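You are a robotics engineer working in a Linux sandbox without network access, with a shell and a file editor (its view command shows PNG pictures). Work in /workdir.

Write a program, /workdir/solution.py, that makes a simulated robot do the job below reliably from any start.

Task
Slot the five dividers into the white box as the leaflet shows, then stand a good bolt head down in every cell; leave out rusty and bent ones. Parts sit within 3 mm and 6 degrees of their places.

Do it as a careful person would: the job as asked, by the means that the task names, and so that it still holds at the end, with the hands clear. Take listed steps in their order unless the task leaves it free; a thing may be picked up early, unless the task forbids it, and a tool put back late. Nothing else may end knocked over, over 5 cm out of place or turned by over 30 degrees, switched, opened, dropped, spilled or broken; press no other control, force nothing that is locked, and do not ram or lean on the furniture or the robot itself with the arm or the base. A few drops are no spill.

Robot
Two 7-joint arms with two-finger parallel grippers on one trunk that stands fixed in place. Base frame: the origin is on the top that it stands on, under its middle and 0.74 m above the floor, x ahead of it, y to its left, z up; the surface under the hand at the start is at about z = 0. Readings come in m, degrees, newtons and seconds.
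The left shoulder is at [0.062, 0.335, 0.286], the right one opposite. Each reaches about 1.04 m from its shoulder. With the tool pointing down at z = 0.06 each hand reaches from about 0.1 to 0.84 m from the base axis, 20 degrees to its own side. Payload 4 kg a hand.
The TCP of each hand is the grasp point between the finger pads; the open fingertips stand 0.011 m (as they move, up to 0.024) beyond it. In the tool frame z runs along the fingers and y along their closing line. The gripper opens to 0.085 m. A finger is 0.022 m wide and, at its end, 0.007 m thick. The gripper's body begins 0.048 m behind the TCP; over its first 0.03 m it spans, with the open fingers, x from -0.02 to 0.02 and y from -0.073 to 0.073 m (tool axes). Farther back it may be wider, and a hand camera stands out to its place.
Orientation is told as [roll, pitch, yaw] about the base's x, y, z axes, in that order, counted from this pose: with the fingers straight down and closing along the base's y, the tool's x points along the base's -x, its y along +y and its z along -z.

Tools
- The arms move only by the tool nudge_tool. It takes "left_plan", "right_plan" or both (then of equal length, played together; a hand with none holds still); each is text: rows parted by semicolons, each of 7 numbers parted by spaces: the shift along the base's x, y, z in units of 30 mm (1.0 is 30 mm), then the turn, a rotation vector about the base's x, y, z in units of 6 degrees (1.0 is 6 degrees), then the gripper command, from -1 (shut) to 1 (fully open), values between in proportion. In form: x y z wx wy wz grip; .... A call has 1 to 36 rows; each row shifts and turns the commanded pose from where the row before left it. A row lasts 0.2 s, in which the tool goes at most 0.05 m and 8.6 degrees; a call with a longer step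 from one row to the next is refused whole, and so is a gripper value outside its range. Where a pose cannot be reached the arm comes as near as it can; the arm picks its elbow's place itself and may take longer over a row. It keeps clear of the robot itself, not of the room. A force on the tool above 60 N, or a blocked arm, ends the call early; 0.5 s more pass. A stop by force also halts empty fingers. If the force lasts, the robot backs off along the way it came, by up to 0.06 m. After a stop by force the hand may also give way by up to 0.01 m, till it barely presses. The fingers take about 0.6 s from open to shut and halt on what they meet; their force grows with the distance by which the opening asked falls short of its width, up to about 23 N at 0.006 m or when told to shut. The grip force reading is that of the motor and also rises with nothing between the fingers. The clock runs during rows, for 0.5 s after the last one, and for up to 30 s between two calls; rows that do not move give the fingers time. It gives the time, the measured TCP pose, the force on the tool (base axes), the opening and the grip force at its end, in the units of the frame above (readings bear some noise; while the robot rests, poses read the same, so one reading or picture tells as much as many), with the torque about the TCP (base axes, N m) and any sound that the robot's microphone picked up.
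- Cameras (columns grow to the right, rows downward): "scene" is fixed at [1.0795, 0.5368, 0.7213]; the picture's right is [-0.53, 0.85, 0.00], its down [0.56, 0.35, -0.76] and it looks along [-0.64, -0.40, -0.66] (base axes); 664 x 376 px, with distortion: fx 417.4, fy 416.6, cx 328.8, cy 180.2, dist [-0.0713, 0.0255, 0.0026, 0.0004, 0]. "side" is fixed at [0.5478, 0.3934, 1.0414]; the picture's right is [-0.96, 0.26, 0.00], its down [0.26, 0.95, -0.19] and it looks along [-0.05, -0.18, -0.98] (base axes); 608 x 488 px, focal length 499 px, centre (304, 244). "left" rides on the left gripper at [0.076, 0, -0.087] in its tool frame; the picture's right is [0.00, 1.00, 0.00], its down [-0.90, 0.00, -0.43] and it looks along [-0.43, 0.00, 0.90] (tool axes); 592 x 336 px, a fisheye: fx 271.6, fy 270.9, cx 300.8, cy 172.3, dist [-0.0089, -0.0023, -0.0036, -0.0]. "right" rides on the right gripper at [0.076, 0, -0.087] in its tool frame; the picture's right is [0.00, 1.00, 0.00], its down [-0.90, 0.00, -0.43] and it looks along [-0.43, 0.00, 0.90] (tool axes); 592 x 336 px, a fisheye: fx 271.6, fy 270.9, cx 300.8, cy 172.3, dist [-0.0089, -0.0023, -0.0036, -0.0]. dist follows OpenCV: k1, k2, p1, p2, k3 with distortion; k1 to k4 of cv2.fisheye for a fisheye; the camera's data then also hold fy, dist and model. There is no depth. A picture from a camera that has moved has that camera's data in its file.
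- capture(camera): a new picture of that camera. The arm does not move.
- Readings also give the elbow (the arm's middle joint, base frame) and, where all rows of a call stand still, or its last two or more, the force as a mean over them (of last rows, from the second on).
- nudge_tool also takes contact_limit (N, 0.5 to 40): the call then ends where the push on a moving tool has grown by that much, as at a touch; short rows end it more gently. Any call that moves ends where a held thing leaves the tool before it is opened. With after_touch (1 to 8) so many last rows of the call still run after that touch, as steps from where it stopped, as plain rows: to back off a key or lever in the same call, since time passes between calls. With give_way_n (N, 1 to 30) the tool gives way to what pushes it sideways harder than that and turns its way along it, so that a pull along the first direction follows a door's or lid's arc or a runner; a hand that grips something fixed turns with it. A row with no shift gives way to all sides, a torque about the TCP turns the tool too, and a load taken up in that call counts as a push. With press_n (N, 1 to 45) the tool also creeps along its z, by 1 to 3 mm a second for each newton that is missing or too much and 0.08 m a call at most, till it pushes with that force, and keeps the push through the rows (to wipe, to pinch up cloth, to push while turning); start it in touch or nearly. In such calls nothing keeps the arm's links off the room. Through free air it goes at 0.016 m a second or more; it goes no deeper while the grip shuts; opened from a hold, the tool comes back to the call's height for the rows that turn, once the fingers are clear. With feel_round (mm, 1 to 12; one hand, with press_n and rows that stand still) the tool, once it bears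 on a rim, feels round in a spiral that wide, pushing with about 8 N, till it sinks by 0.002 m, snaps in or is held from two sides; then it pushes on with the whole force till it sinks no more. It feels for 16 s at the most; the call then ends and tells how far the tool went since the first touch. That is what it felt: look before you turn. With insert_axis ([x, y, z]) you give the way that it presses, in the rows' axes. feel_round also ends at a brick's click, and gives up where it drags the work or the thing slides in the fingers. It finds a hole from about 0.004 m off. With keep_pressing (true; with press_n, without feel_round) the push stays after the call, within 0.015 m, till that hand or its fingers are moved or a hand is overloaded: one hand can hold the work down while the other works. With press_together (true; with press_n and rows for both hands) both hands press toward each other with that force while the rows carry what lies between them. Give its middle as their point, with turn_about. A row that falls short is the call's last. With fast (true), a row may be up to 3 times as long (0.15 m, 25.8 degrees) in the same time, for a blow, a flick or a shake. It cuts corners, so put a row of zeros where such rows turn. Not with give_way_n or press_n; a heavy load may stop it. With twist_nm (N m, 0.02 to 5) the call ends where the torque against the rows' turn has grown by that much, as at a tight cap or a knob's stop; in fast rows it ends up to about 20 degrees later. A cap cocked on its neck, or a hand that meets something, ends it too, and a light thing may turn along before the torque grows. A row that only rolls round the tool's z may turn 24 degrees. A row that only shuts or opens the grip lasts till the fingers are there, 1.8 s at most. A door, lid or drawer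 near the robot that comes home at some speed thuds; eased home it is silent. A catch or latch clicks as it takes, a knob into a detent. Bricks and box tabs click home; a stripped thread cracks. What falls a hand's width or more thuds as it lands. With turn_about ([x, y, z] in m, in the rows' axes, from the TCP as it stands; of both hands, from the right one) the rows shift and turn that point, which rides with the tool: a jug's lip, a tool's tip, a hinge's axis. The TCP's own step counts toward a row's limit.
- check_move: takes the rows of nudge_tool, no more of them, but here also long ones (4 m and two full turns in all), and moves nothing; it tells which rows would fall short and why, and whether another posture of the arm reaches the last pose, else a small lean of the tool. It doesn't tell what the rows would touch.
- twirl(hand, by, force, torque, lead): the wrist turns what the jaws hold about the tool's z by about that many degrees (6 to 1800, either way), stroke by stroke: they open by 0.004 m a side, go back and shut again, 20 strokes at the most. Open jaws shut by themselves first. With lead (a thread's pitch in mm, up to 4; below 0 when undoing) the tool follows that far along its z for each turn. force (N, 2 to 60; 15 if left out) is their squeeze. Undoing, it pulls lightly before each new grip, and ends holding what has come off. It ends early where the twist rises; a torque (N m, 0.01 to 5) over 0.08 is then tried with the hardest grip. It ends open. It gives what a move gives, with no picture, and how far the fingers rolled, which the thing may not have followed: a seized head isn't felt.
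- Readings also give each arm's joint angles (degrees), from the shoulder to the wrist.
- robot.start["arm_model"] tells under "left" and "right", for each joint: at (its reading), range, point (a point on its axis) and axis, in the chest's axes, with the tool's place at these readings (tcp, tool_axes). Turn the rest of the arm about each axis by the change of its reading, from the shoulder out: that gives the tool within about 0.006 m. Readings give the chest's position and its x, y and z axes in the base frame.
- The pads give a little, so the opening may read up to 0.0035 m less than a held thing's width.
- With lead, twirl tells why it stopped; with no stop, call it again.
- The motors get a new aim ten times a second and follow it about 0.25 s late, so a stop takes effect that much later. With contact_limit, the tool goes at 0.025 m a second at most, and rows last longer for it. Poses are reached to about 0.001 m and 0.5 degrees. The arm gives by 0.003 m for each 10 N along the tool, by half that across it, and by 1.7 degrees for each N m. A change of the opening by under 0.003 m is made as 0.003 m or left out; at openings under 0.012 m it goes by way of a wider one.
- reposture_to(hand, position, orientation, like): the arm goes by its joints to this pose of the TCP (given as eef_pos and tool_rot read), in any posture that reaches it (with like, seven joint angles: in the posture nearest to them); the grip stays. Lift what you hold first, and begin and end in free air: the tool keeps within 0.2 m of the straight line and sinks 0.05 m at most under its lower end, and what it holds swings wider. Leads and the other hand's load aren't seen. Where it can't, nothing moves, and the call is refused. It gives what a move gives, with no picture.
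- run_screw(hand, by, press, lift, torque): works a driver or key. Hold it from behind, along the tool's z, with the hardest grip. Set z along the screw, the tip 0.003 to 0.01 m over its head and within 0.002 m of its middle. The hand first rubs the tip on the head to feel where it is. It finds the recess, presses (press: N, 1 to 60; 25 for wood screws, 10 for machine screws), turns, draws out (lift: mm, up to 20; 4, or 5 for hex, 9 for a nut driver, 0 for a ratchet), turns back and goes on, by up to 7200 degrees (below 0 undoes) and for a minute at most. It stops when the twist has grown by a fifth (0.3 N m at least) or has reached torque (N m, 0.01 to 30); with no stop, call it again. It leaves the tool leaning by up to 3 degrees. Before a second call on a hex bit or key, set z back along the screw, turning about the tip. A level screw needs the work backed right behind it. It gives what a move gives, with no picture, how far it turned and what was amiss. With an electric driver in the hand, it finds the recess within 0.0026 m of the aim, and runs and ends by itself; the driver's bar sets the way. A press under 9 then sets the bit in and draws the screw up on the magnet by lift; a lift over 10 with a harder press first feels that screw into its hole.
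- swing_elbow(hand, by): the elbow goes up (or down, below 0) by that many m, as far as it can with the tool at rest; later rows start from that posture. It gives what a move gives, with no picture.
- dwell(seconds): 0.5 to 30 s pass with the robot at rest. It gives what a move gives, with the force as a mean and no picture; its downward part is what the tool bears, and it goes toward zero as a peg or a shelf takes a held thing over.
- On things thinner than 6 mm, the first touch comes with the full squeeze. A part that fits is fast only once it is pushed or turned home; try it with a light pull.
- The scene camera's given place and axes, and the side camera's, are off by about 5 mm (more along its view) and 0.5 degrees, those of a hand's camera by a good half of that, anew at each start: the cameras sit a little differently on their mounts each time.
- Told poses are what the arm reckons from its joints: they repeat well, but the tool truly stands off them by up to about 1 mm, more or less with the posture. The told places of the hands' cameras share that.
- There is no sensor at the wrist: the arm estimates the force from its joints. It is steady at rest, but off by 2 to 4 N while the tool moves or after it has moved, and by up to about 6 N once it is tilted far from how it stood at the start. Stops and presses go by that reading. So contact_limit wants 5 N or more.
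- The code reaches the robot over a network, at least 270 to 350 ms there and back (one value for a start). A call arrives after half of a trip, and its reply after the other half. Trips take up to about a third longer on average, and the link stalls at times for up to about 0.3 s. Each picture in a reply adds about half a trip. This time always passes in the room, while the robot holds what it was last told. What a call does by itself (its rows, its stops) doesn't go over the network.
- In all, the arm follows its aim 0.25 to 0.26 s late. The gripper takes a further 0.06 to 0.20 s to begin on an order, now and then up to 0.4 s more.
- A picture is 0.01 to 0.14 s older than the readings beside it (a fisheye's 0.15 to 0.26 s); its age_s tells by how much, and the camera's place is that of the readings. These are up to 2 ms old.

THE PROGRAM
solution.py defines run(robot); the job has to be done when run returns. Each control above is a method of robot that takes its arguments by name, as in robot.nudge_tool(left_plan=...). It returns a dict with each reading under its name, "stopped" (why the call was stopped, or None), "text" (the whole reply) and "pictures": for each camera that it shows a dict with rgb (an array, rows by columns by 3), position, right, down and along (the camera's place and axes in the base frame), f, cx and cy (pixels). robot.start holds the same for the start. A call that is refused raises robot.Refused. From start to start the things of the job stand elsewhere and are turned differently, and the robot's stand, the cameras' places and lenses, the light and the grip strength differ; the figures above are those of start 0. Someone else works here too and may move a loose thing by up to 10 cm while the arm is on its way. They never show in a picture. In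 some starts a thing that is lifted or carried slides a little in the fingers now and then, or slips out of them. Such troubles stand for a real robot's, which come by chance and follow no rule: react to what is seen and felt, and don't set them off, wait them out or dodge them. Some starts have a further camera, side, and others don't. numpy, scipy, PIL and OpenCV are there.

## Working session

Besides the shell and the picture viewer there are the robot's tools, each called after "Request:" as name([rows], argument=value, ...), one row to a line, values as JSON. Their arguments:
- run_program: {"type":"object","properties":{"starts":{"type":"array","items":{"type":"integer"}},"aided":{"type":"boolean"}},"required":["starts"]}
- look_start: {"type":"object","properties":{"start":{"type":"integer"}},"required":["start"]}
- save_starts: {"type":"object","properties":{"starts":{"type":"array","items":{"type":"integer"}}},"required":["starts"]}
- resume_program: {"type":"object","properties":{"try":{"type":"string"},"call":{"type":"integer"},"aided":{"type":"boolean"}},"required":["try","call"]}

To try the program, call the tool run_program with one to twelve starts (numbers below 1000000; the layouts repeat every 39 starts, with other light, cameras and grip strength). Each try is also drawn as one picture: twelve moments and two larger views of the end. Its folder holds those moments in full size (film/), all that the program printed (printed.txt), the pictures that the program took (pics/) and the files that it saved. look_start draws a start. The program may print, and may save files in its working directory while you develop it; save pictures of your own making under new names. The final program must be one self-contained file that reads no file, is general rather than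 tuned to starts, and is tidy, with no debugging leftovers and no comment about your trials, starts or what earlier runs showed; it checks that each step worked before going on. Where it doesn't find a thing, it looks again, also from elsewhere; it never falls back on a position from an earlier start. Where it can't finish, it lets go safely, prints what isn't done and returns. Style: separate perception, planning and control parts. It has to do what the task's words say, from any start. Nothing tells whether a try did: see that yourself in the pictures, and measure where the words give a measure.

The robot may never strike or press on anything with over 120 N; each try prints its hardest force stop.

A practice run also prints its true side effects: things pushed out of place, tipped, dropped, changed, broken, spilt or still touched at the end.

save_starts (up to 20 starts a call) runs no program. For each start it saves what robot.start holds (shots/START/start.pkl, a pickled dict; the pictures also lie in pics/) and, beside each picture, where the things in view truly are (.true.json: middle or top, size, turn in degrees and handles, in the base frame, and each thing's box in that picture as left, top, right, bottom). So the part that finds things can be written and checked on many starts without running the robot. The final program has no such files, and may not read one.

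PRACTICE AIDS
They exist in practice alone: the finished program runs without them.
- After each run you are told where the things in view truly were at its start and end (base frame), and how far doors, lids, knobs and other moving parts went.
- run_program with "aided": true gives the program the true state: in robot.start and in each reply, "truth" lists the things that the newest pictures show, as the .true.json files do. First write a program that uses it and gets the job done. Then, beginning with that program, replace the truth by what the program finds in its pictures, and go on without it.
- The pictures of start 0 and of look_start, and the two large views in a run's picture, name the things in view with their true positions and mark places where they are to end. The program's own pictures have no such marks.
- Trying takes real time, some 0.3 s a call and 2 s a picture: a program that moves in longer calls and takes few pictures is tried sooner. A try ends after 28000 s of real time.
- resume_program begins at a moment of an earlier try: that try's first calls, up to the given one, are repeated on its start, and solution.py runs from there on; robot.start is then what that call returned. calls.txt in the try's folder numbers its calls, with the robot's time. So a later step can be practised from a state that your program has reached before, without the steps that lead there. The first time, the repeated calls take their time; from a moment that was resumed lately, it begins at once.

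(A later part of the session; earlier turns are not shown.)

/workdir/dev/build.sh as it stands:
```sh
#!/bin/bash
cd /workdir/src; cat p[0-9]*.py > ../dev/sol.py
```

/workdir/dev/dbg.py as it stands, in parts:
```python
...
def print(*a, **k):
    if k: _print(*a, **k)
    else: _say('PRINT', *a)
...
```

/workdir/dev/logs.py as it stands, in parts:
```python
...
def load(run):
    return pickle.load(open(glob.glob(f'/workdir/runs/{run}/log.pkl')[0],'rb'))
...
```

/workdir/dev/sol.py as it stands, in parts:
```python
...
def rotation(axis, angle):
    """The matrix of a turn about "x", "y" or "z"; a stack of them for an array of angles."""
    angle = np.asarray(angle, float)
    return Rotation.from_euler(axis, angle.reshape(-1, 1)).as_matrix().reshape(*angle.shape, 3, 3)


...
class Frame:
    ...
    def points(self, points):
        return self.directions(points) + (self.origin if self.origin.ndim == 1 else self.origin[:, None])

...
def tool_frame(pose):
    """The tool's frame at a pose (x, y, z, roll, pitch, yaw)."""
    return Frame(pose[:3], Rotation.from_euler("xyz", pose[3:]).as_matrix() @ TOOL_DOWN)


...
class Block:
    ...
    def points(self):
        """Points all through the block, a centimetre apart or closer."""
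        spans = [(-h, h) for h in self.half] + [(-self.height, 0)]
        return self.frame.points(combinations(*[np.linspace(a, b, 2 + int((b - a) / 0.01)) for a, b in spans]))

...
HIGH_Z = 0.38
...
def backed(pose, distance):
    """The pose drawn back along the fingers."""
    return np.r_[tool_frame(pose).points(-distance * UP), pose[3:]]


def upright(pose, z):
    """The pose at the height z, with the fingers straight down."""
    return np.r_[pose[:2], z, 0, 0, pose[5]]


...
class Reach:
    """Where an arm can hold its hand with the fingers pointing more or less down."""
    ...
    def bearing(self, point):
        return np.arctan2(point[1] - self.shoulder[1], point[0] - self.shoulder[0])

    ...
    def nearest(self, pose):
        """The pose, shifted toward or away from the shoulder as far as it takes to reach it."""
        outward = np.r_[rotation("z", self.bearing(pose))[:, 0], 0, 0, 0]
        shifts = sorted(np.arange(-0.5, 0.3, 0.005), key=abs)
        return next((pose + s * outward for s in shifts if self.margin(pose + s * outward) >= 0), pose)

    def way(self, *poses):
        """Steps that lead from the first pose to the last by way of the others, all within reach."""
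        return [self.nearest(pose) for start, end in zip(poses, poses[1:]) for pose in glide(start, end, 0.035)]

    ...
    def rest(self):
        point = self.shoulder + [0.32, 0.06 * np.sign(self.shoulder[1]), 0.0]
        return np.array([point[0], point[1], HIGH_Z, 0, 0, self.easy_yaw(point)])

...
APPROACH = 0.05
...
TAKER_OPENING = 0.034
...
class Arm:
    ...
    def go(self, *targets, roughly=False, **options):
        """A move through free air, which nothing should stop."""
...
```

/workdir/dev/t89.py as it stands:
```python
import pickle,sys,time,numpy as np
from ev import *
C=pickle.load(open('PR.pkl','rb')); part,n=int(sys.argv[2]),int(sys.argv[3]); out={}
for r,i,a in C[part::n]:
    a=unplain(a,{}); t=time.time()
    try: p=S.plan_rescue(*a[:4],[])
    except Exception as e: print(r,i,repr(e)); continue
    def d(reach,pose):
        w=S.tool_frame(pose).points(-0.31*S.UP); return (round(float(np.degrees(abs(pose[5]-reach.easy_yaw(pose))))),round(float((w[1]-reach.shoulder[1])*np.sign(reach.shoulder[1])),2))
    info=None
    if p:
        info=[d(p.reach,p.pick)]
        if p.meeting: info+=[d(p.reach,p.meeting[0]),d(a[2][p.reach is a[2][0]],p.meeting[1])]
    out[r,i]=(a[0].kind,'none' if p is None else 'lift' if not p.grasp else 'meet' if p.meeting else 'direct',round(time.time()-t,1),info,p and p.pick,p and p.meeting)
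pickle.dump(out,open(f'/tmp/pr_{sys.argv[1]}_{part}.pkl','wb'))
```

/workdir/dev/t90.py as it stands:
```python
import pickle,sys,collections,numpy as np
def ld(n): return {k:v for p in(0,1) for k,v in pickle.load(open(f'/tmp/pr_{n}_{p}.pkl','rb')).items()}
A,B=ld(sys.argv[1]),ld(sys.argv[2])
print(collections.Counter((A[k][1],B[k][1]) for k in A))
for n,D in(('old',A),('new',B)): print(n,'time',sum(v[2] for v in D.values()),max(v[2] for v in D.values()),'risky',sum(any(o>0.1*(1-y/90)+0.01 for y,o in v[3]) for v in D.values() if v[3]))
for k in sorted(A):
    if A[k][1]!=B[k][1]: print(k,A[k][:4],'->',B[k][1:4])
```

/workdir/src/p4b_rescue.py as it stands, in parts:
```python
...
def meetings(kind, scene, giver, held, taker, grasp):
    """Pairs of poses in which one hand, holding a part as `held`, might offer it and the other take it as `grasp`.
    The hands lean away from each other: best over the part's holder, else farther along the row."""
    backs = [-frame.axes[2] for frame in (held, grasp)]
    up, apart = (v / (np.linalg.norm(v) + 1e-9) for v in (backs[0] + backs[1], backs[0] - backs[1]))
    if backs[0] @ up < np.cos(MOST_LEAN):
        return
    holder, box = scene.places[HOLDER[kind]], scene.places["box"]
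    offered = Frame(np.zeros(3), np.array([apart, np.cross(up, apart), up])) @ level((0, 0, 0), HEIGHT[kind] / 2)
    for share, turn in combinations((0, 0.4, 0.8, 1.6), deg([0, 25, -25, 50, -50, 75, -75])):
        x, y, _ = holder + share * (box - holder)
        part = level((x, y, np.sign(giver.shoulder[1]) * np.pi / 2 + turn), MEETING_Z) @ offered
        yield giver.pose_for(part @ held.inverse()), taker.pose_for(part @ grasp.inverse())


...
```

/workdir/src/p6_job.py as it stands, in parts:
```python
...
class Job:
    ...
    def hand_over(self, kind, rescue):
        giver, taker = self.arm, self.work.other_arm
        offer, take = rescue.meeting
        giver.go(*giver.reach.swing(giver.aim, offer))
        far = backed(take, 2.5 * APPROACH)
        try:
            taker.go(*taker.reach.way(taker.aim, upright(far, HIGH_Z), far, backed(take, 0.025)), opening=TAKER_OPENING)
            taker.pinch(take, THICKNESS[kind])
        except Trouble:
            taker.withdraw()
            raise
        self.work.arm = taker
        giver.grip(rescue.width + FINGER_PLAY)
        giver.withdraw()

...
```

```bash
cd /workdir; cat src/p5_arm.py; ls /tmp/pr_*
```

```text
# ======================================================================================
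# Control: one arm
# ======================================================================================

class Trouble(Exception):
    """A step did not work."""


class Arm:
    """Moves one hand through poses (x, y, z, roll, pitch, yaw) and takes its pictures."""

    def __init__(self, robot, name):
        self.robot, self.name = robot, name
        model = robot.start["arm_model"][name]
        self.reach = Reach(np.add(robot.start["chest position"], model["point"][1]))
        self.sense = np.sign(model["axis"][0][2])
        self.reading = robot.start
        self.aim = self.pose
        self.opening = FULL_OPENING
        self.calibration = None

    @property
    def pose(self):
        return np.r_[self.reading[self.name + "_eef_pos"], deg(self.reading[self.name + "_tool_rot"])]

    @property
    def width(self):
        return self.reading[self.name + "_grip_width"]

    @property
    def holds_something(self):
        return self.opening == 0 and self.width > 0.0012

    def holds(self, width):
        return self.opening == 0 and -0.0016 - 0.04 * width < self.width - width < 0.0018

    def view_of(self, picture):
        return View(picture, self.calibration, tool_frame(self.pose), self.width)

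    def look(self):
        return self.view_of(self.robot.capture(camera=self.name)["pictures"][self.name])

    def _row(self, start, end):
        spin = Rotation.from_matrix(tool_frame(end).axes @ tool_frame(start).axes.T).as_rotvec(degrees=True)
        numbers = [*(end[:3] - start[:3]) / 0.03, *spin / 6, 2 * self.opening / FULL_OPENING - 1]
        return " ".join(f"{n:.4f}" for n in numbers)

    def _send(self, rows, **options):
        for first in range(0, len(rows), 36):
            plan = {self.name + "_plan": ";".join(rows[first:first + 36])}
            self.reading = self.robot.nudge_tool(**plan, **options)
            if self.reading["stopped"]:
                break
        return self.reading["stopped"]

    def _rebase(self):
        """Take the measured pose as the one that the next rows start from."""
        self.aim = self.aim - self.miss(self.aim)

    def miss(self, target):
        difference = target - self.pose
        return np.r_[difference[:3], wrap(difference[3:])]

    def move(self, *targets, step=0.04, rest=1, opening=None, **options):
        """Go through the targets. Gives why the arm stopped early, or None."""
        if opening is not None:
            self.opening = opening
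        poses = [self.aim]
        for target in targets:
            poses += glide(poses[-1], np.array(target, float), step)
        poses += [poses[-1]] * rest
        stopped = self._send([self._row(a, b) for a, b in zip(poses, poses[1:])], **options)
        self.aim = poses[-1]
        miss = self.miss(self.aim)
        if stopped or np.linalg.norm(miss[:3]) > 0.004 or np.abs(miss[3:]).max() > deg(2):
            self.aim = min(poses, key=lambda pose: np.linalg.norm(self.miss(pose) * [1, 1, 1, 0.1, 0.1, 0.1]))
            self._rebase()
        return stopped

    def is_at(self, target):
        return (np.abs(self.miss(target)) < [0.01, 0.01, 0.015] + [deg(5)] * 3).all()

    def go(self, *targets, roughly=False, **options):
        """A move through free air, which nothing should stop."""
        held = self.holds_something
        stopped = self.move(*targets, **options)
        if stopped or not (roughly or self.is_at(targets[-1])):
            raise Trouble(stopped or "the arm falls short of its aim")
        if held and not self.holds_something:
            raise Trouble("the part has left the fingers")

    def feel(self, target):
        """Go slowly toward the target until something is in the way. Gives the distance that is left."""
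        way = (target - self.aim)[:3]
        self.move(target, step=0.01, contact_limit=10)
        return self.miss(target)[:3] @ way / np.linalg.norm(way)

    def settle(self):
        """Take out what friction leaves between the aim and the measured pose."""
        for _ in range(3):
            miss = self.miss(self.aim)
            if np.linalg.norm(miss[:2]) < 0.0006 and np.abs(miss[3:]).max() < deg(0.45):
                return
            stopped = self._send([self._row(self.aim - 0.7 * miss, self.aim), self._row(self.aim, self.aim)])
            if stopped:
                self._rebase()
                raise Trouble(stopped)

    def grip(self, opening):
        self.opening = opening
        if self._send([self._row(self.aim, self.aim)] * 2):
            self._rebase()

    def pinch(self, pose, width):
        """From close by, feel the way to the pose and shut the fingers on something this wide."""
        opening = self.opening
        self.settle()
        if self.feel(pose) > 0.003:
            raise Trouble("the fingers met something on their way to the part")
        self.grip(0)
        if not self.holds(width):
            self.grip(opening)
            raise Trouble("the fingers did not close on the part")

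    def rise(self, z):
        """Straight up to the height z, if the hand is lower."""
        if self.aim[2] < z:
            self.move(raised(self.aim, z - self.aim[2]), step=0.02, rest=0)

    def park(self):
        """Up and away to the resting pose; by the joints if the straight way is barred or leaves the elbow askew."""
        self.move(*self.reach.way(self.aim, raised(self.aim, HIGH_Z - self.aim[2]), self.reach.rest()))
        askew = abs(self.reading[self.name + "_elbow"][1] - self.reach.shoulder[1]) > 0.05
        if askew or not self.is_at(self.reach.rest()):
            self.unfold()

    def withdraw(self):
        """Back along the fingers, and on to the resting pose."""
        self.move(*self.reach.way(self.aim, backed(self.aim, 2 * APPROACH)), rest=0)
        self.park()

    def unfold(self):
        """Go to the resting pose with the elbow up and the wrist in the middle of its range."""
        self.rise(HIGH_Z)
        rest = self.reach.rest()
        like = [self.sense * np.degrees(self.reach.bearing(rest)), 10, 0, 85, 0, 85, 0]
        with suppress(self.robot.Refused):
            self.reading = self.robot.reposture_to(hand=self.name, position=rest[:3].tolist(),
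                                                   orientation=np.degrees(wrap(rest[3:])).tolist(), like=like)
            self.aim = rest
            self._rebase()


/tmp/pr_new2_0.pkl
/tmp/pr_new2_1.pkl
/tmp/pr_new3_0.pkl
/tmp/pr_new3_1.pkl
/tmp/pr_new4_0.pkl
/tmp/pr_new4_1.pkl
/tmp/pr_new5_0.pkl
/tmp/pr_new5_1.pkl
/tmp/pr_new_0.pkl
/tmp/pr_new_1.pkl
/tmp/pr_old_0.pkl
/tmp/pr_old_1.pkl
```

```bash
cd /workdir/dev; sed -i 's/deg(\[0, 25, -25, 50, -50, 75, -75\])/deg([0, 25, -25, 50, -50])/' ../src/p4b_rescue.py; ./build.sh; (timeout 550 python t89.py n6 0 2 & timeout 550 python t89.py n6 1 2; wait); python t90.py new5 n6; python t90.py old n6
```

```text
Counter({('meet', 'meet'): 77, ('none', 'none'): 37, ('lift', 'lift'): 25, ('direct', 'direct'): 20, ('none', 'meet'): 3})
old time 500.9 21.5 risky 6
new time 441.1 11.2 risky 6
('018_start50', 143) ('short', 'none', 0.9, None) -> ('meet', 0.4, [(6, -0.16), (41, -0.19), (37, 0.01)])
('019_start52', 132) ('short', 'none', 1.2, None) -> ('meet', 0.9, [(16, 0.08), (14, 0.08), (54, -0.26)])
('023_start52', 62) ('short', 'none', 1.2, None) -> ('meet', 0.9, [(16, 0.09), (14, 0.08), (54, -0.26)])
Counter({('meet', 'meet'): 77, ('none', 'none'): 37, ('lift', 'lift'): 24, ('direct', 'direct'): 20, ('none', 'meet'): 3, ('meet', 'lift'): 1})
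old time 211.1 6.1 risky 66
new time 441.1 11.2 risky 6
('018_start50', 143) ('short', 'none', 0.2, None) -> ('meet', 0.4, [(6, -0.16), (41, -0.19), (37, 0.01)])
('019_start52', 132) ('short', 'none', 0.4, None) -> ('meet', 0.9, [(16, 0.08), (14, 0.08), (54, -0.26)])
('023_start52', 62) ('short', 'none', 0.4, None) -> ('meet', 0.9, [(16, 0.09), (14, 0.08), (54, -0.26)])
('025_start101', 80) ('long', 'meet', 0.7, [(17, -0.57), (52, -0.32), (104, -0.02)]) -> ('lift', 1.6, [(21, -0.04)])
```

```bash
cd /workdir/dev; cat > t100.py <<'E'
import pickle,sys,numpy as np
import sol as S
def joints(reach,pose):
    T=S.tool_frame(pose); w=T.points(-S.WRIST_TO_TCP*S.UP); d=w-reach.shoulder; span=np.linalg.norm(d)
    rise=np.arcsin(d[2]/span)+np.arccos(np.clip((S.UPPER_ARM**2+span**2-S.FOREARM**2)/(2*S.UPPER_ARM*span),-1,1))
    e=reach.shoulder+S.UPPER_ARM*(S.rotation('z',reach.bearing(w))@S.rotation('y',-rise))[:,0]
    return np.array([reach.shoulder,e,w])
def pts(J): return np.vstack([np.linspace(a,b,12) for a,b in zip(J,J[1:])])
R=[S.Reach(np.array([0.062,0.335,0.286])),S.Reach(np.array([0.062,-0.335,0.286]))]
def ld(n): return {k:v for p in(0,1) for k,v in pickle.load(open(f'/tmp/pr_{n}_{p}.pkl','rb')).items()}
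rows=[]
for k,v in ld(sys.argv[1]).items():
    if v[1]!='meet': continue
    o,p=v[5]
    wg,wt=[S.tool_frame(q).points(-0.31*S.UP) for q in (o,p)]
    g,t=(R[0],R[1]) if wg[1]>wt[1] else (R[1],R[0])
    far=S.backed(p,0.125); G=pts(joints(g,o))
    d=[np.linalg.norm(G[:,None]-pts(joints(t,q)),axis=2).min() for q in(S.upright(far,S.HIGH_Z),far,p)]
    rows.append((d[0],k,v[0],np.round(d,2),round(np.degrees(np.arctan2(abs((wg-wt)[0]),abs((wg-wt)[1])))),o[:2].round(2)))
for r in sorted(rows,key=lambda r:r[0])[:14]: print(*r[1:])
E
python t100.py n6
```

```text
('018_start42', 542) short [0.2  0.34 0.28] 58 [0.42 0.15]
('025_start104', 99) long [0.21 0.34 0.29] 57 [0.44 0.14]
('015_start38', 1194) bolt [0.23 0.36 0.3 ] 50 [0.39 0.2 ]
('018_start42', 794) short [0.24 0.24 0.18] 0 [0.57 0.13]
('016_start8', 1046) bolt [0.24 0.38 0.32] 50 [0.39 0.18]
('025_start101', 210) long [0.24 0.3  0.27] 25 [0.62 0.12]
('015_start3', 478) bolt [0.24 0.38 0.32] 51 [0.39 0.18]
('018_start43', 265) bolt [0.25 0.39 0.32] 50 [0.39 0.18]
('024_start120', 541) bolt [0.25 0.39 0.32] 50 [0.39 0.18]
('024_start151', 243) bolt [0.25 0.39 0.32] 49 [0.4  0.19]
('016_start38', 507) bolt [0.25 0.39 0.32] 50 [0.39 0.18]
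('019_start51', 422) bolt [0.26 0.39 0.32] 50 [0.41 0.2 ]
('019_start51', 200) bolt [0.26 0.39 0.32] 50 [0.41 0.2 ]
('018_start47', 437) bolt [0.27 0.4  0.33] 50 [0.41 0.19]
```

```bash
cd /workdir/dev; python - <<'E'
s=open('t100.py').read()
s=s.replace("for q in(S.upright(far,S.HIGH_Z),far,p)]","for q in(t.nearest(S.upright(S.backed(p,0.25),S.HIGH_Z)),far,p)]\n    d[0]=min(np.linalg.norm(G[:,None]-pts(joints(t,q)),axis=2).min() for q in t.way(t.rest(),S.upright(S.backed(p,0.25),S.HIGH_Z),far))")
open('t101.py','w').write(s)
E
python t101.py n6
```

```text
('018_start42', 794) short [0.24 0.24 0.18] 0 [0.57 0.13]
('025_start104', 99) long [0.26 0.34 0.29] 57 [0.44 0.14]
('018_start42', 542) short [0.27 0.34 0.28] 58 [0.42 0.15]
('015_start38', 1194) bolt [0.29 0.36 0.3 ] 50 [0.39 0.2 ]
('025_start101', 210) long [0.29 0.3  0.27] 25 [0.62 0.12]
('015_start38', 744) bolt [0.3  0.31 0.3 ] 50 [0.37 0.18]
('016_start8', 1046) bolt [0.31 0.38 0.32] 50 [0.39 0.18]
('015_start38', 1286) bolt [0.31 0.31 0.3 ] 50 [0.37 0.18]
('016_start8', 1152) bolt [0.31 0.32 0.31] 51 [0.36 0.16]
('015_start3', 478) bolt [0.31 0.38 0.32] 51 [0.39 0.18]
('018_start43', 265) bolt [0.31 0.39 0.32] 50 [0.39 0.18]
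('016_start32', 600) bolt [0.32 0.32 0.31] 50 [0.37 0.16]
('016_start8', 140) bolt [0.32 0.32 0.31] 50 [0.37 0.16]
('016_start32', 663) bolt [0.32 0.32 0.31] 50 [0.37 0.16]
```

```bash
cd /workdir/dev; python - <<'E'
p='../src/p6_job.py'
s=open(p).read()
old='''        far = backed(take, 2.5 * APPROACH)
        try:
            taker.go(*taker.reach.way(taker.aim, upright(far, HIGH_Z), far, backed(take, 0.025)), opening=TAKER_OPENING)
'''
new='''        way_in = upright(backed(take, 5 * APPROACH), HIGH_Z), backed(take, 2.5 * APPROACH), backed(take, 0.025)
        try:
            taker.go(*taker.reach.way(taker.aim, *way_in), opening=TAKER_OPENING)
'''
assert old in s
open(p,'w').write(s.replace(old,new))
E
./build.sh; python lint.py; cat inj.py; cat dbg.py | head -80; cat sm.sh
```

```text
lines 2221 long [] trailing []
unused run 2215
unused arg shape view
unused arg shape view
unused arg tip_shape view
triple blank [] end ':", trouble)\n    job.finish()\n'
comments ['# Shapes of the parts and of the hand', '# Perception: pictures', '# Perception: finding outlines', '# Perception: fitting shapes to a fraction of a pixel', '# Perception: dividers', '# Perception: bolts', '# Perception: a part that has fallen and lies anyhow', '# Planning', '# Planning: picking up a part that has fallen', '# Control: one arm', '# Control: looking round the workplace', '# Control: the job']
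io []

# ---- development only: let parts fall on purpose, to practise picking them up
_P = {'long': 0.25, 'short': 0.25, 'bolt': 0.17}; _WINDOW = (0.6, 3.5); _DROP = []
_take = Job.take; _send0 = Arm._send; _pinch0 = Arm.pinch
def _take1(s, part, grasp):
    _T.setdefault('rng', np.random.default_rng(int(s.work.robot.start['pictures']['scene']['rgb'].sum())))
    _T['arm'] = _T['rng'].random() < _P[part.kind] and s.tried and np.linalg.norm(s.tried[-1] - part.middle) < 0.01
    _take(s, part, grasp)
def _pinch1(s, *a):
    _pinch0(s, *a)
    if _T.pop('arm', None): _DROP[:] = [s.reading['clock'] + 0.3 + _T['rng'].uniform(*_WINDOW)]
def _send1(s, rows, **o):
    if _DROP and s.holds_something:
        k = max(int((_DROP[0] - s.reading['clock'] - 0.35) / 0.2), 0)
        if k < len(rows) or 'contact_limit' in o:
            _DROP.clear(); k = 0 if 'contact_limit' in o else k
            g = 2 * (s.width + 0.008) / 0.085 - 1; R = _T['rng']
            nudge = np.r_[R.normal(size=2) * 0.15, 0.1, R.uniform(-0.25, 0.25, 2), 0]
            last = [np.array(r.split(), float)[:6] * 0.8 + nudge for r in (rows[k:k + 2] + ['0 0 0 0 0 0 0'] * 2)[:2]]
            text = [' '.join(f'{v:.3f}' for v in [*r, g]) for r in last]
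            _send0(s, rows[:k] + text + [f'0 0 0.1 0 0 0 {g:.3f}'] * 2 + ['0 0 0 0 0 0 -1'] * 2)
            _say('INJECTED', s.pose * _MM)
            return 'injected drop'
    elif _DROP: _DROP.clear()
    return _send0(s, rows, **o)
Job.take = _take1; Arm.pinch = _pinch1; Arm._send = _send1


# ---- development only
import pickle as _pickle, time as _time, traceback as _tb
_LOG = open('log.txt', 'w'); _EV = []; _T = {}
np.set_printoptions(suppress=True, linewidth=220, precision=2)
_MM = np.array([1e3, 1e3, 1e3, 57.3, 57.3, 57.3])
def _n(): return len(_T['tap'].log) - 1
def _say(*a): print(f'[{_n()}]', *[round(x, 4) if isinstance(x, float) else x for x in a], file=_LOG, flush=True)
_print = print
def print(*a, **k):
    if k: _print(*a, **k)
    else: _say('PRINT', *a)
class _Tap:
    def __init__(s, robot):
        s._r = robot; s.start = robot.start; s.log = [('start', {}, robot.start)]
    def __getattr__(s, n):
        f = getattr(s._r, n)
        if not callable(f) or n == 'Refused': return f
        def call(**k):
            out = f(**k); s.log.append((n, k, out))
            if out.get('stopped') or (n == 'nudge_tool' and 'left the tool' in out['text']):
                h = 'left' if 'left_plan' in k else 'right'
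                _say('STOP', str(out['stopped'])[:70], np.round(out[h + '_eef_pos'], 4).tolist(), out[h + '_wrist_force'], out[h + '_grip_width'], 't', out['clock'])
            elif n == 'nudge_tool' and 'short' in out['text'].lower().replace('short divider', ''): j = out['text'].lower().replace('short divider', '             ').find('short'); _say('SHORT', out['text'][max(j - 70, 0):j + 40].replace(chr(10), ' '))
            snd = [x for x in out if 'sound' in x and out[x]]
            if snd: _say('SOUND', [out[x] for x in snd])
            return out
        return call
def _rel(a, b):
    if a is None: return None
    r = b.frame.inverse() @ a.frame; r = r @ level((0, 0, wrap(r.yaw, np.pi) - r.yaw))
    return np.r_[r.origin, Rotation.from_matrix(r.axes).as_rotvec()] * _MM
def _plain(x):
    if isinstance(x, View): return ('view', x._call, x._mount)
    if isinstance(x, Part): return ('part', x.kind, x.frame.origin, x.frame.axes)
    if isinstance(x, Frame): return ('frame', x.origin, x.axes)
    if isinstance(x, Calibration): return np.r_[x.mount, x.gains]
    if isinstance(x, Scene): return ('scene', x._args[0], _plain(x._args[1]), x._args[2])
    if isinstance(x, Reach): return ('reach', x.shoulder)
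    if isinstance(x, Rescue): return None
    if isinstance(x, Fit): return ('fit', x.values, x.shares, x.counts)
    if isinstance(x, (list, tuple)): return [_plain(y) for y in x]
    return x
_vi = View.__init__
def _view_init(s, picture, cal=None, *a, **k):
    _vi(s, picture, cal, *a, **k); s._call = _n(); s._mount = cal and np.r_[cal.mount, cal.gains]
View.__init__ = _view_init
def _watch(name, show):
    f = globals()[name]
    def g(*a, **k):
        out = f(*a, **k); _EV.append((name, _n(), _plain(a), _plain(out))); _say(' ', name, *show(out, *a)); return out
    globals()[name] = g
_watch('find_twist', lambda o, *a: [round(o * 57.3, 1)])
_watch('find_pocketed_bolt', lambda o, v, b, *a: [_rel(o, b)])
_watch('find_racked_divider', lambda o, v, b: [_rel(o, b)])
_watch('find_seated_bolt', lambda o, v, b: [_rel(o, b)])
_watch('find_seated_divider', lambda o, v, b: [_rel(o, b)])
_watch('find_racked_dividers', lambda o, *a: [[p.kind for p in o]])
_watch('find_roughly', lambda o, n, *a: [n, o[0].round(4).tolist(), o[1]])
_watch('calibrate_camera', lambda o, *a: [o[0].values[4:] * _MM, round(o[0].values[3] * 1e3, 2), o[0].shares, np.array(o[1].gains)])
def _method(cls, name, show, before=False):
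    f = getattr(cls, name)
    def g(s, *a, **k):
        if before: _say(name, *show(s, None, *a))
        out = f(s, *a, **k)
        if not before: _say(' ', name, *show(s, out, *a))
        return out
    setattr(cls, name, g)
_method(Workplace, 'accept', lambda s, o, n, fit: [n, o, fit.values[:3].round(4).tolist(), fit.shares, fit.counts])
_method(Workplace, 'survey', lambda s, o, n: [n, s.arm.name, len(o)])
_method(Arm, 'feel', lambda s, o, t: [s.miss(t) * _MM, s.reading[s.name + '_wrist_force'], s.width])
_watch('plan_transfer', lambda o, *a: ['======', 'left' if o[0].shoulder[1] > 0 else 'right', o[2].top.round(3).tolist(), 'pitch', round(np.degrees(np.arccos(min(1, -o[3].axes[2, 2])))), o[1].top.round(3).tolist()])
_si = Scene.__init__
def _scene_init(s, places, parts, shoulders):
    _si(s, places, parts, shoulders); s._args = (dict(places), parts, shoulders)
Scene.__init__ = _scene_init
def _truth(p):
    things = [t for _, _, r in _T['tap'].log[-8:] for t in r.get('truth', [])]
    if not things: return ''
#!/bin/bash
# sm.sh try-prefix: one line per start
for r in $(ls -d /workdir/runs/$1_* | sort -t t -k3 -n); do echo "$(basename $r) calls $(wc -l < $r/calls.txt) slips $(grep -c 'STOP.*held thing' $r/log.txt) troubles $(grep -c 'PRINT Trouble' $r/log.txt) rescues $(grep -c plan_rescue $r/log.txt) shoves $(grep -c plan_shove $r/log.txt) $(grep -c 'PRINT All five' $r/log.txt | sed 's/1/done/; s/0/NOT DONE/')"; done
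```

```bash
cd /workdir; cp -r src dev/src_old15; cp dev/sol.py solution.py; python -c "import ast;ast.parse(open('solution.py').read())"; grep -c "_FRESH\|_Tap\|pickle" solution.py; md5sum solution.py; df -h /workdir | tail -1
```

```text
0
63c729b56b86aa9f2492c3eb354a45f8  solution.py
/dev/vda        252G   21G   61G  26% /
```

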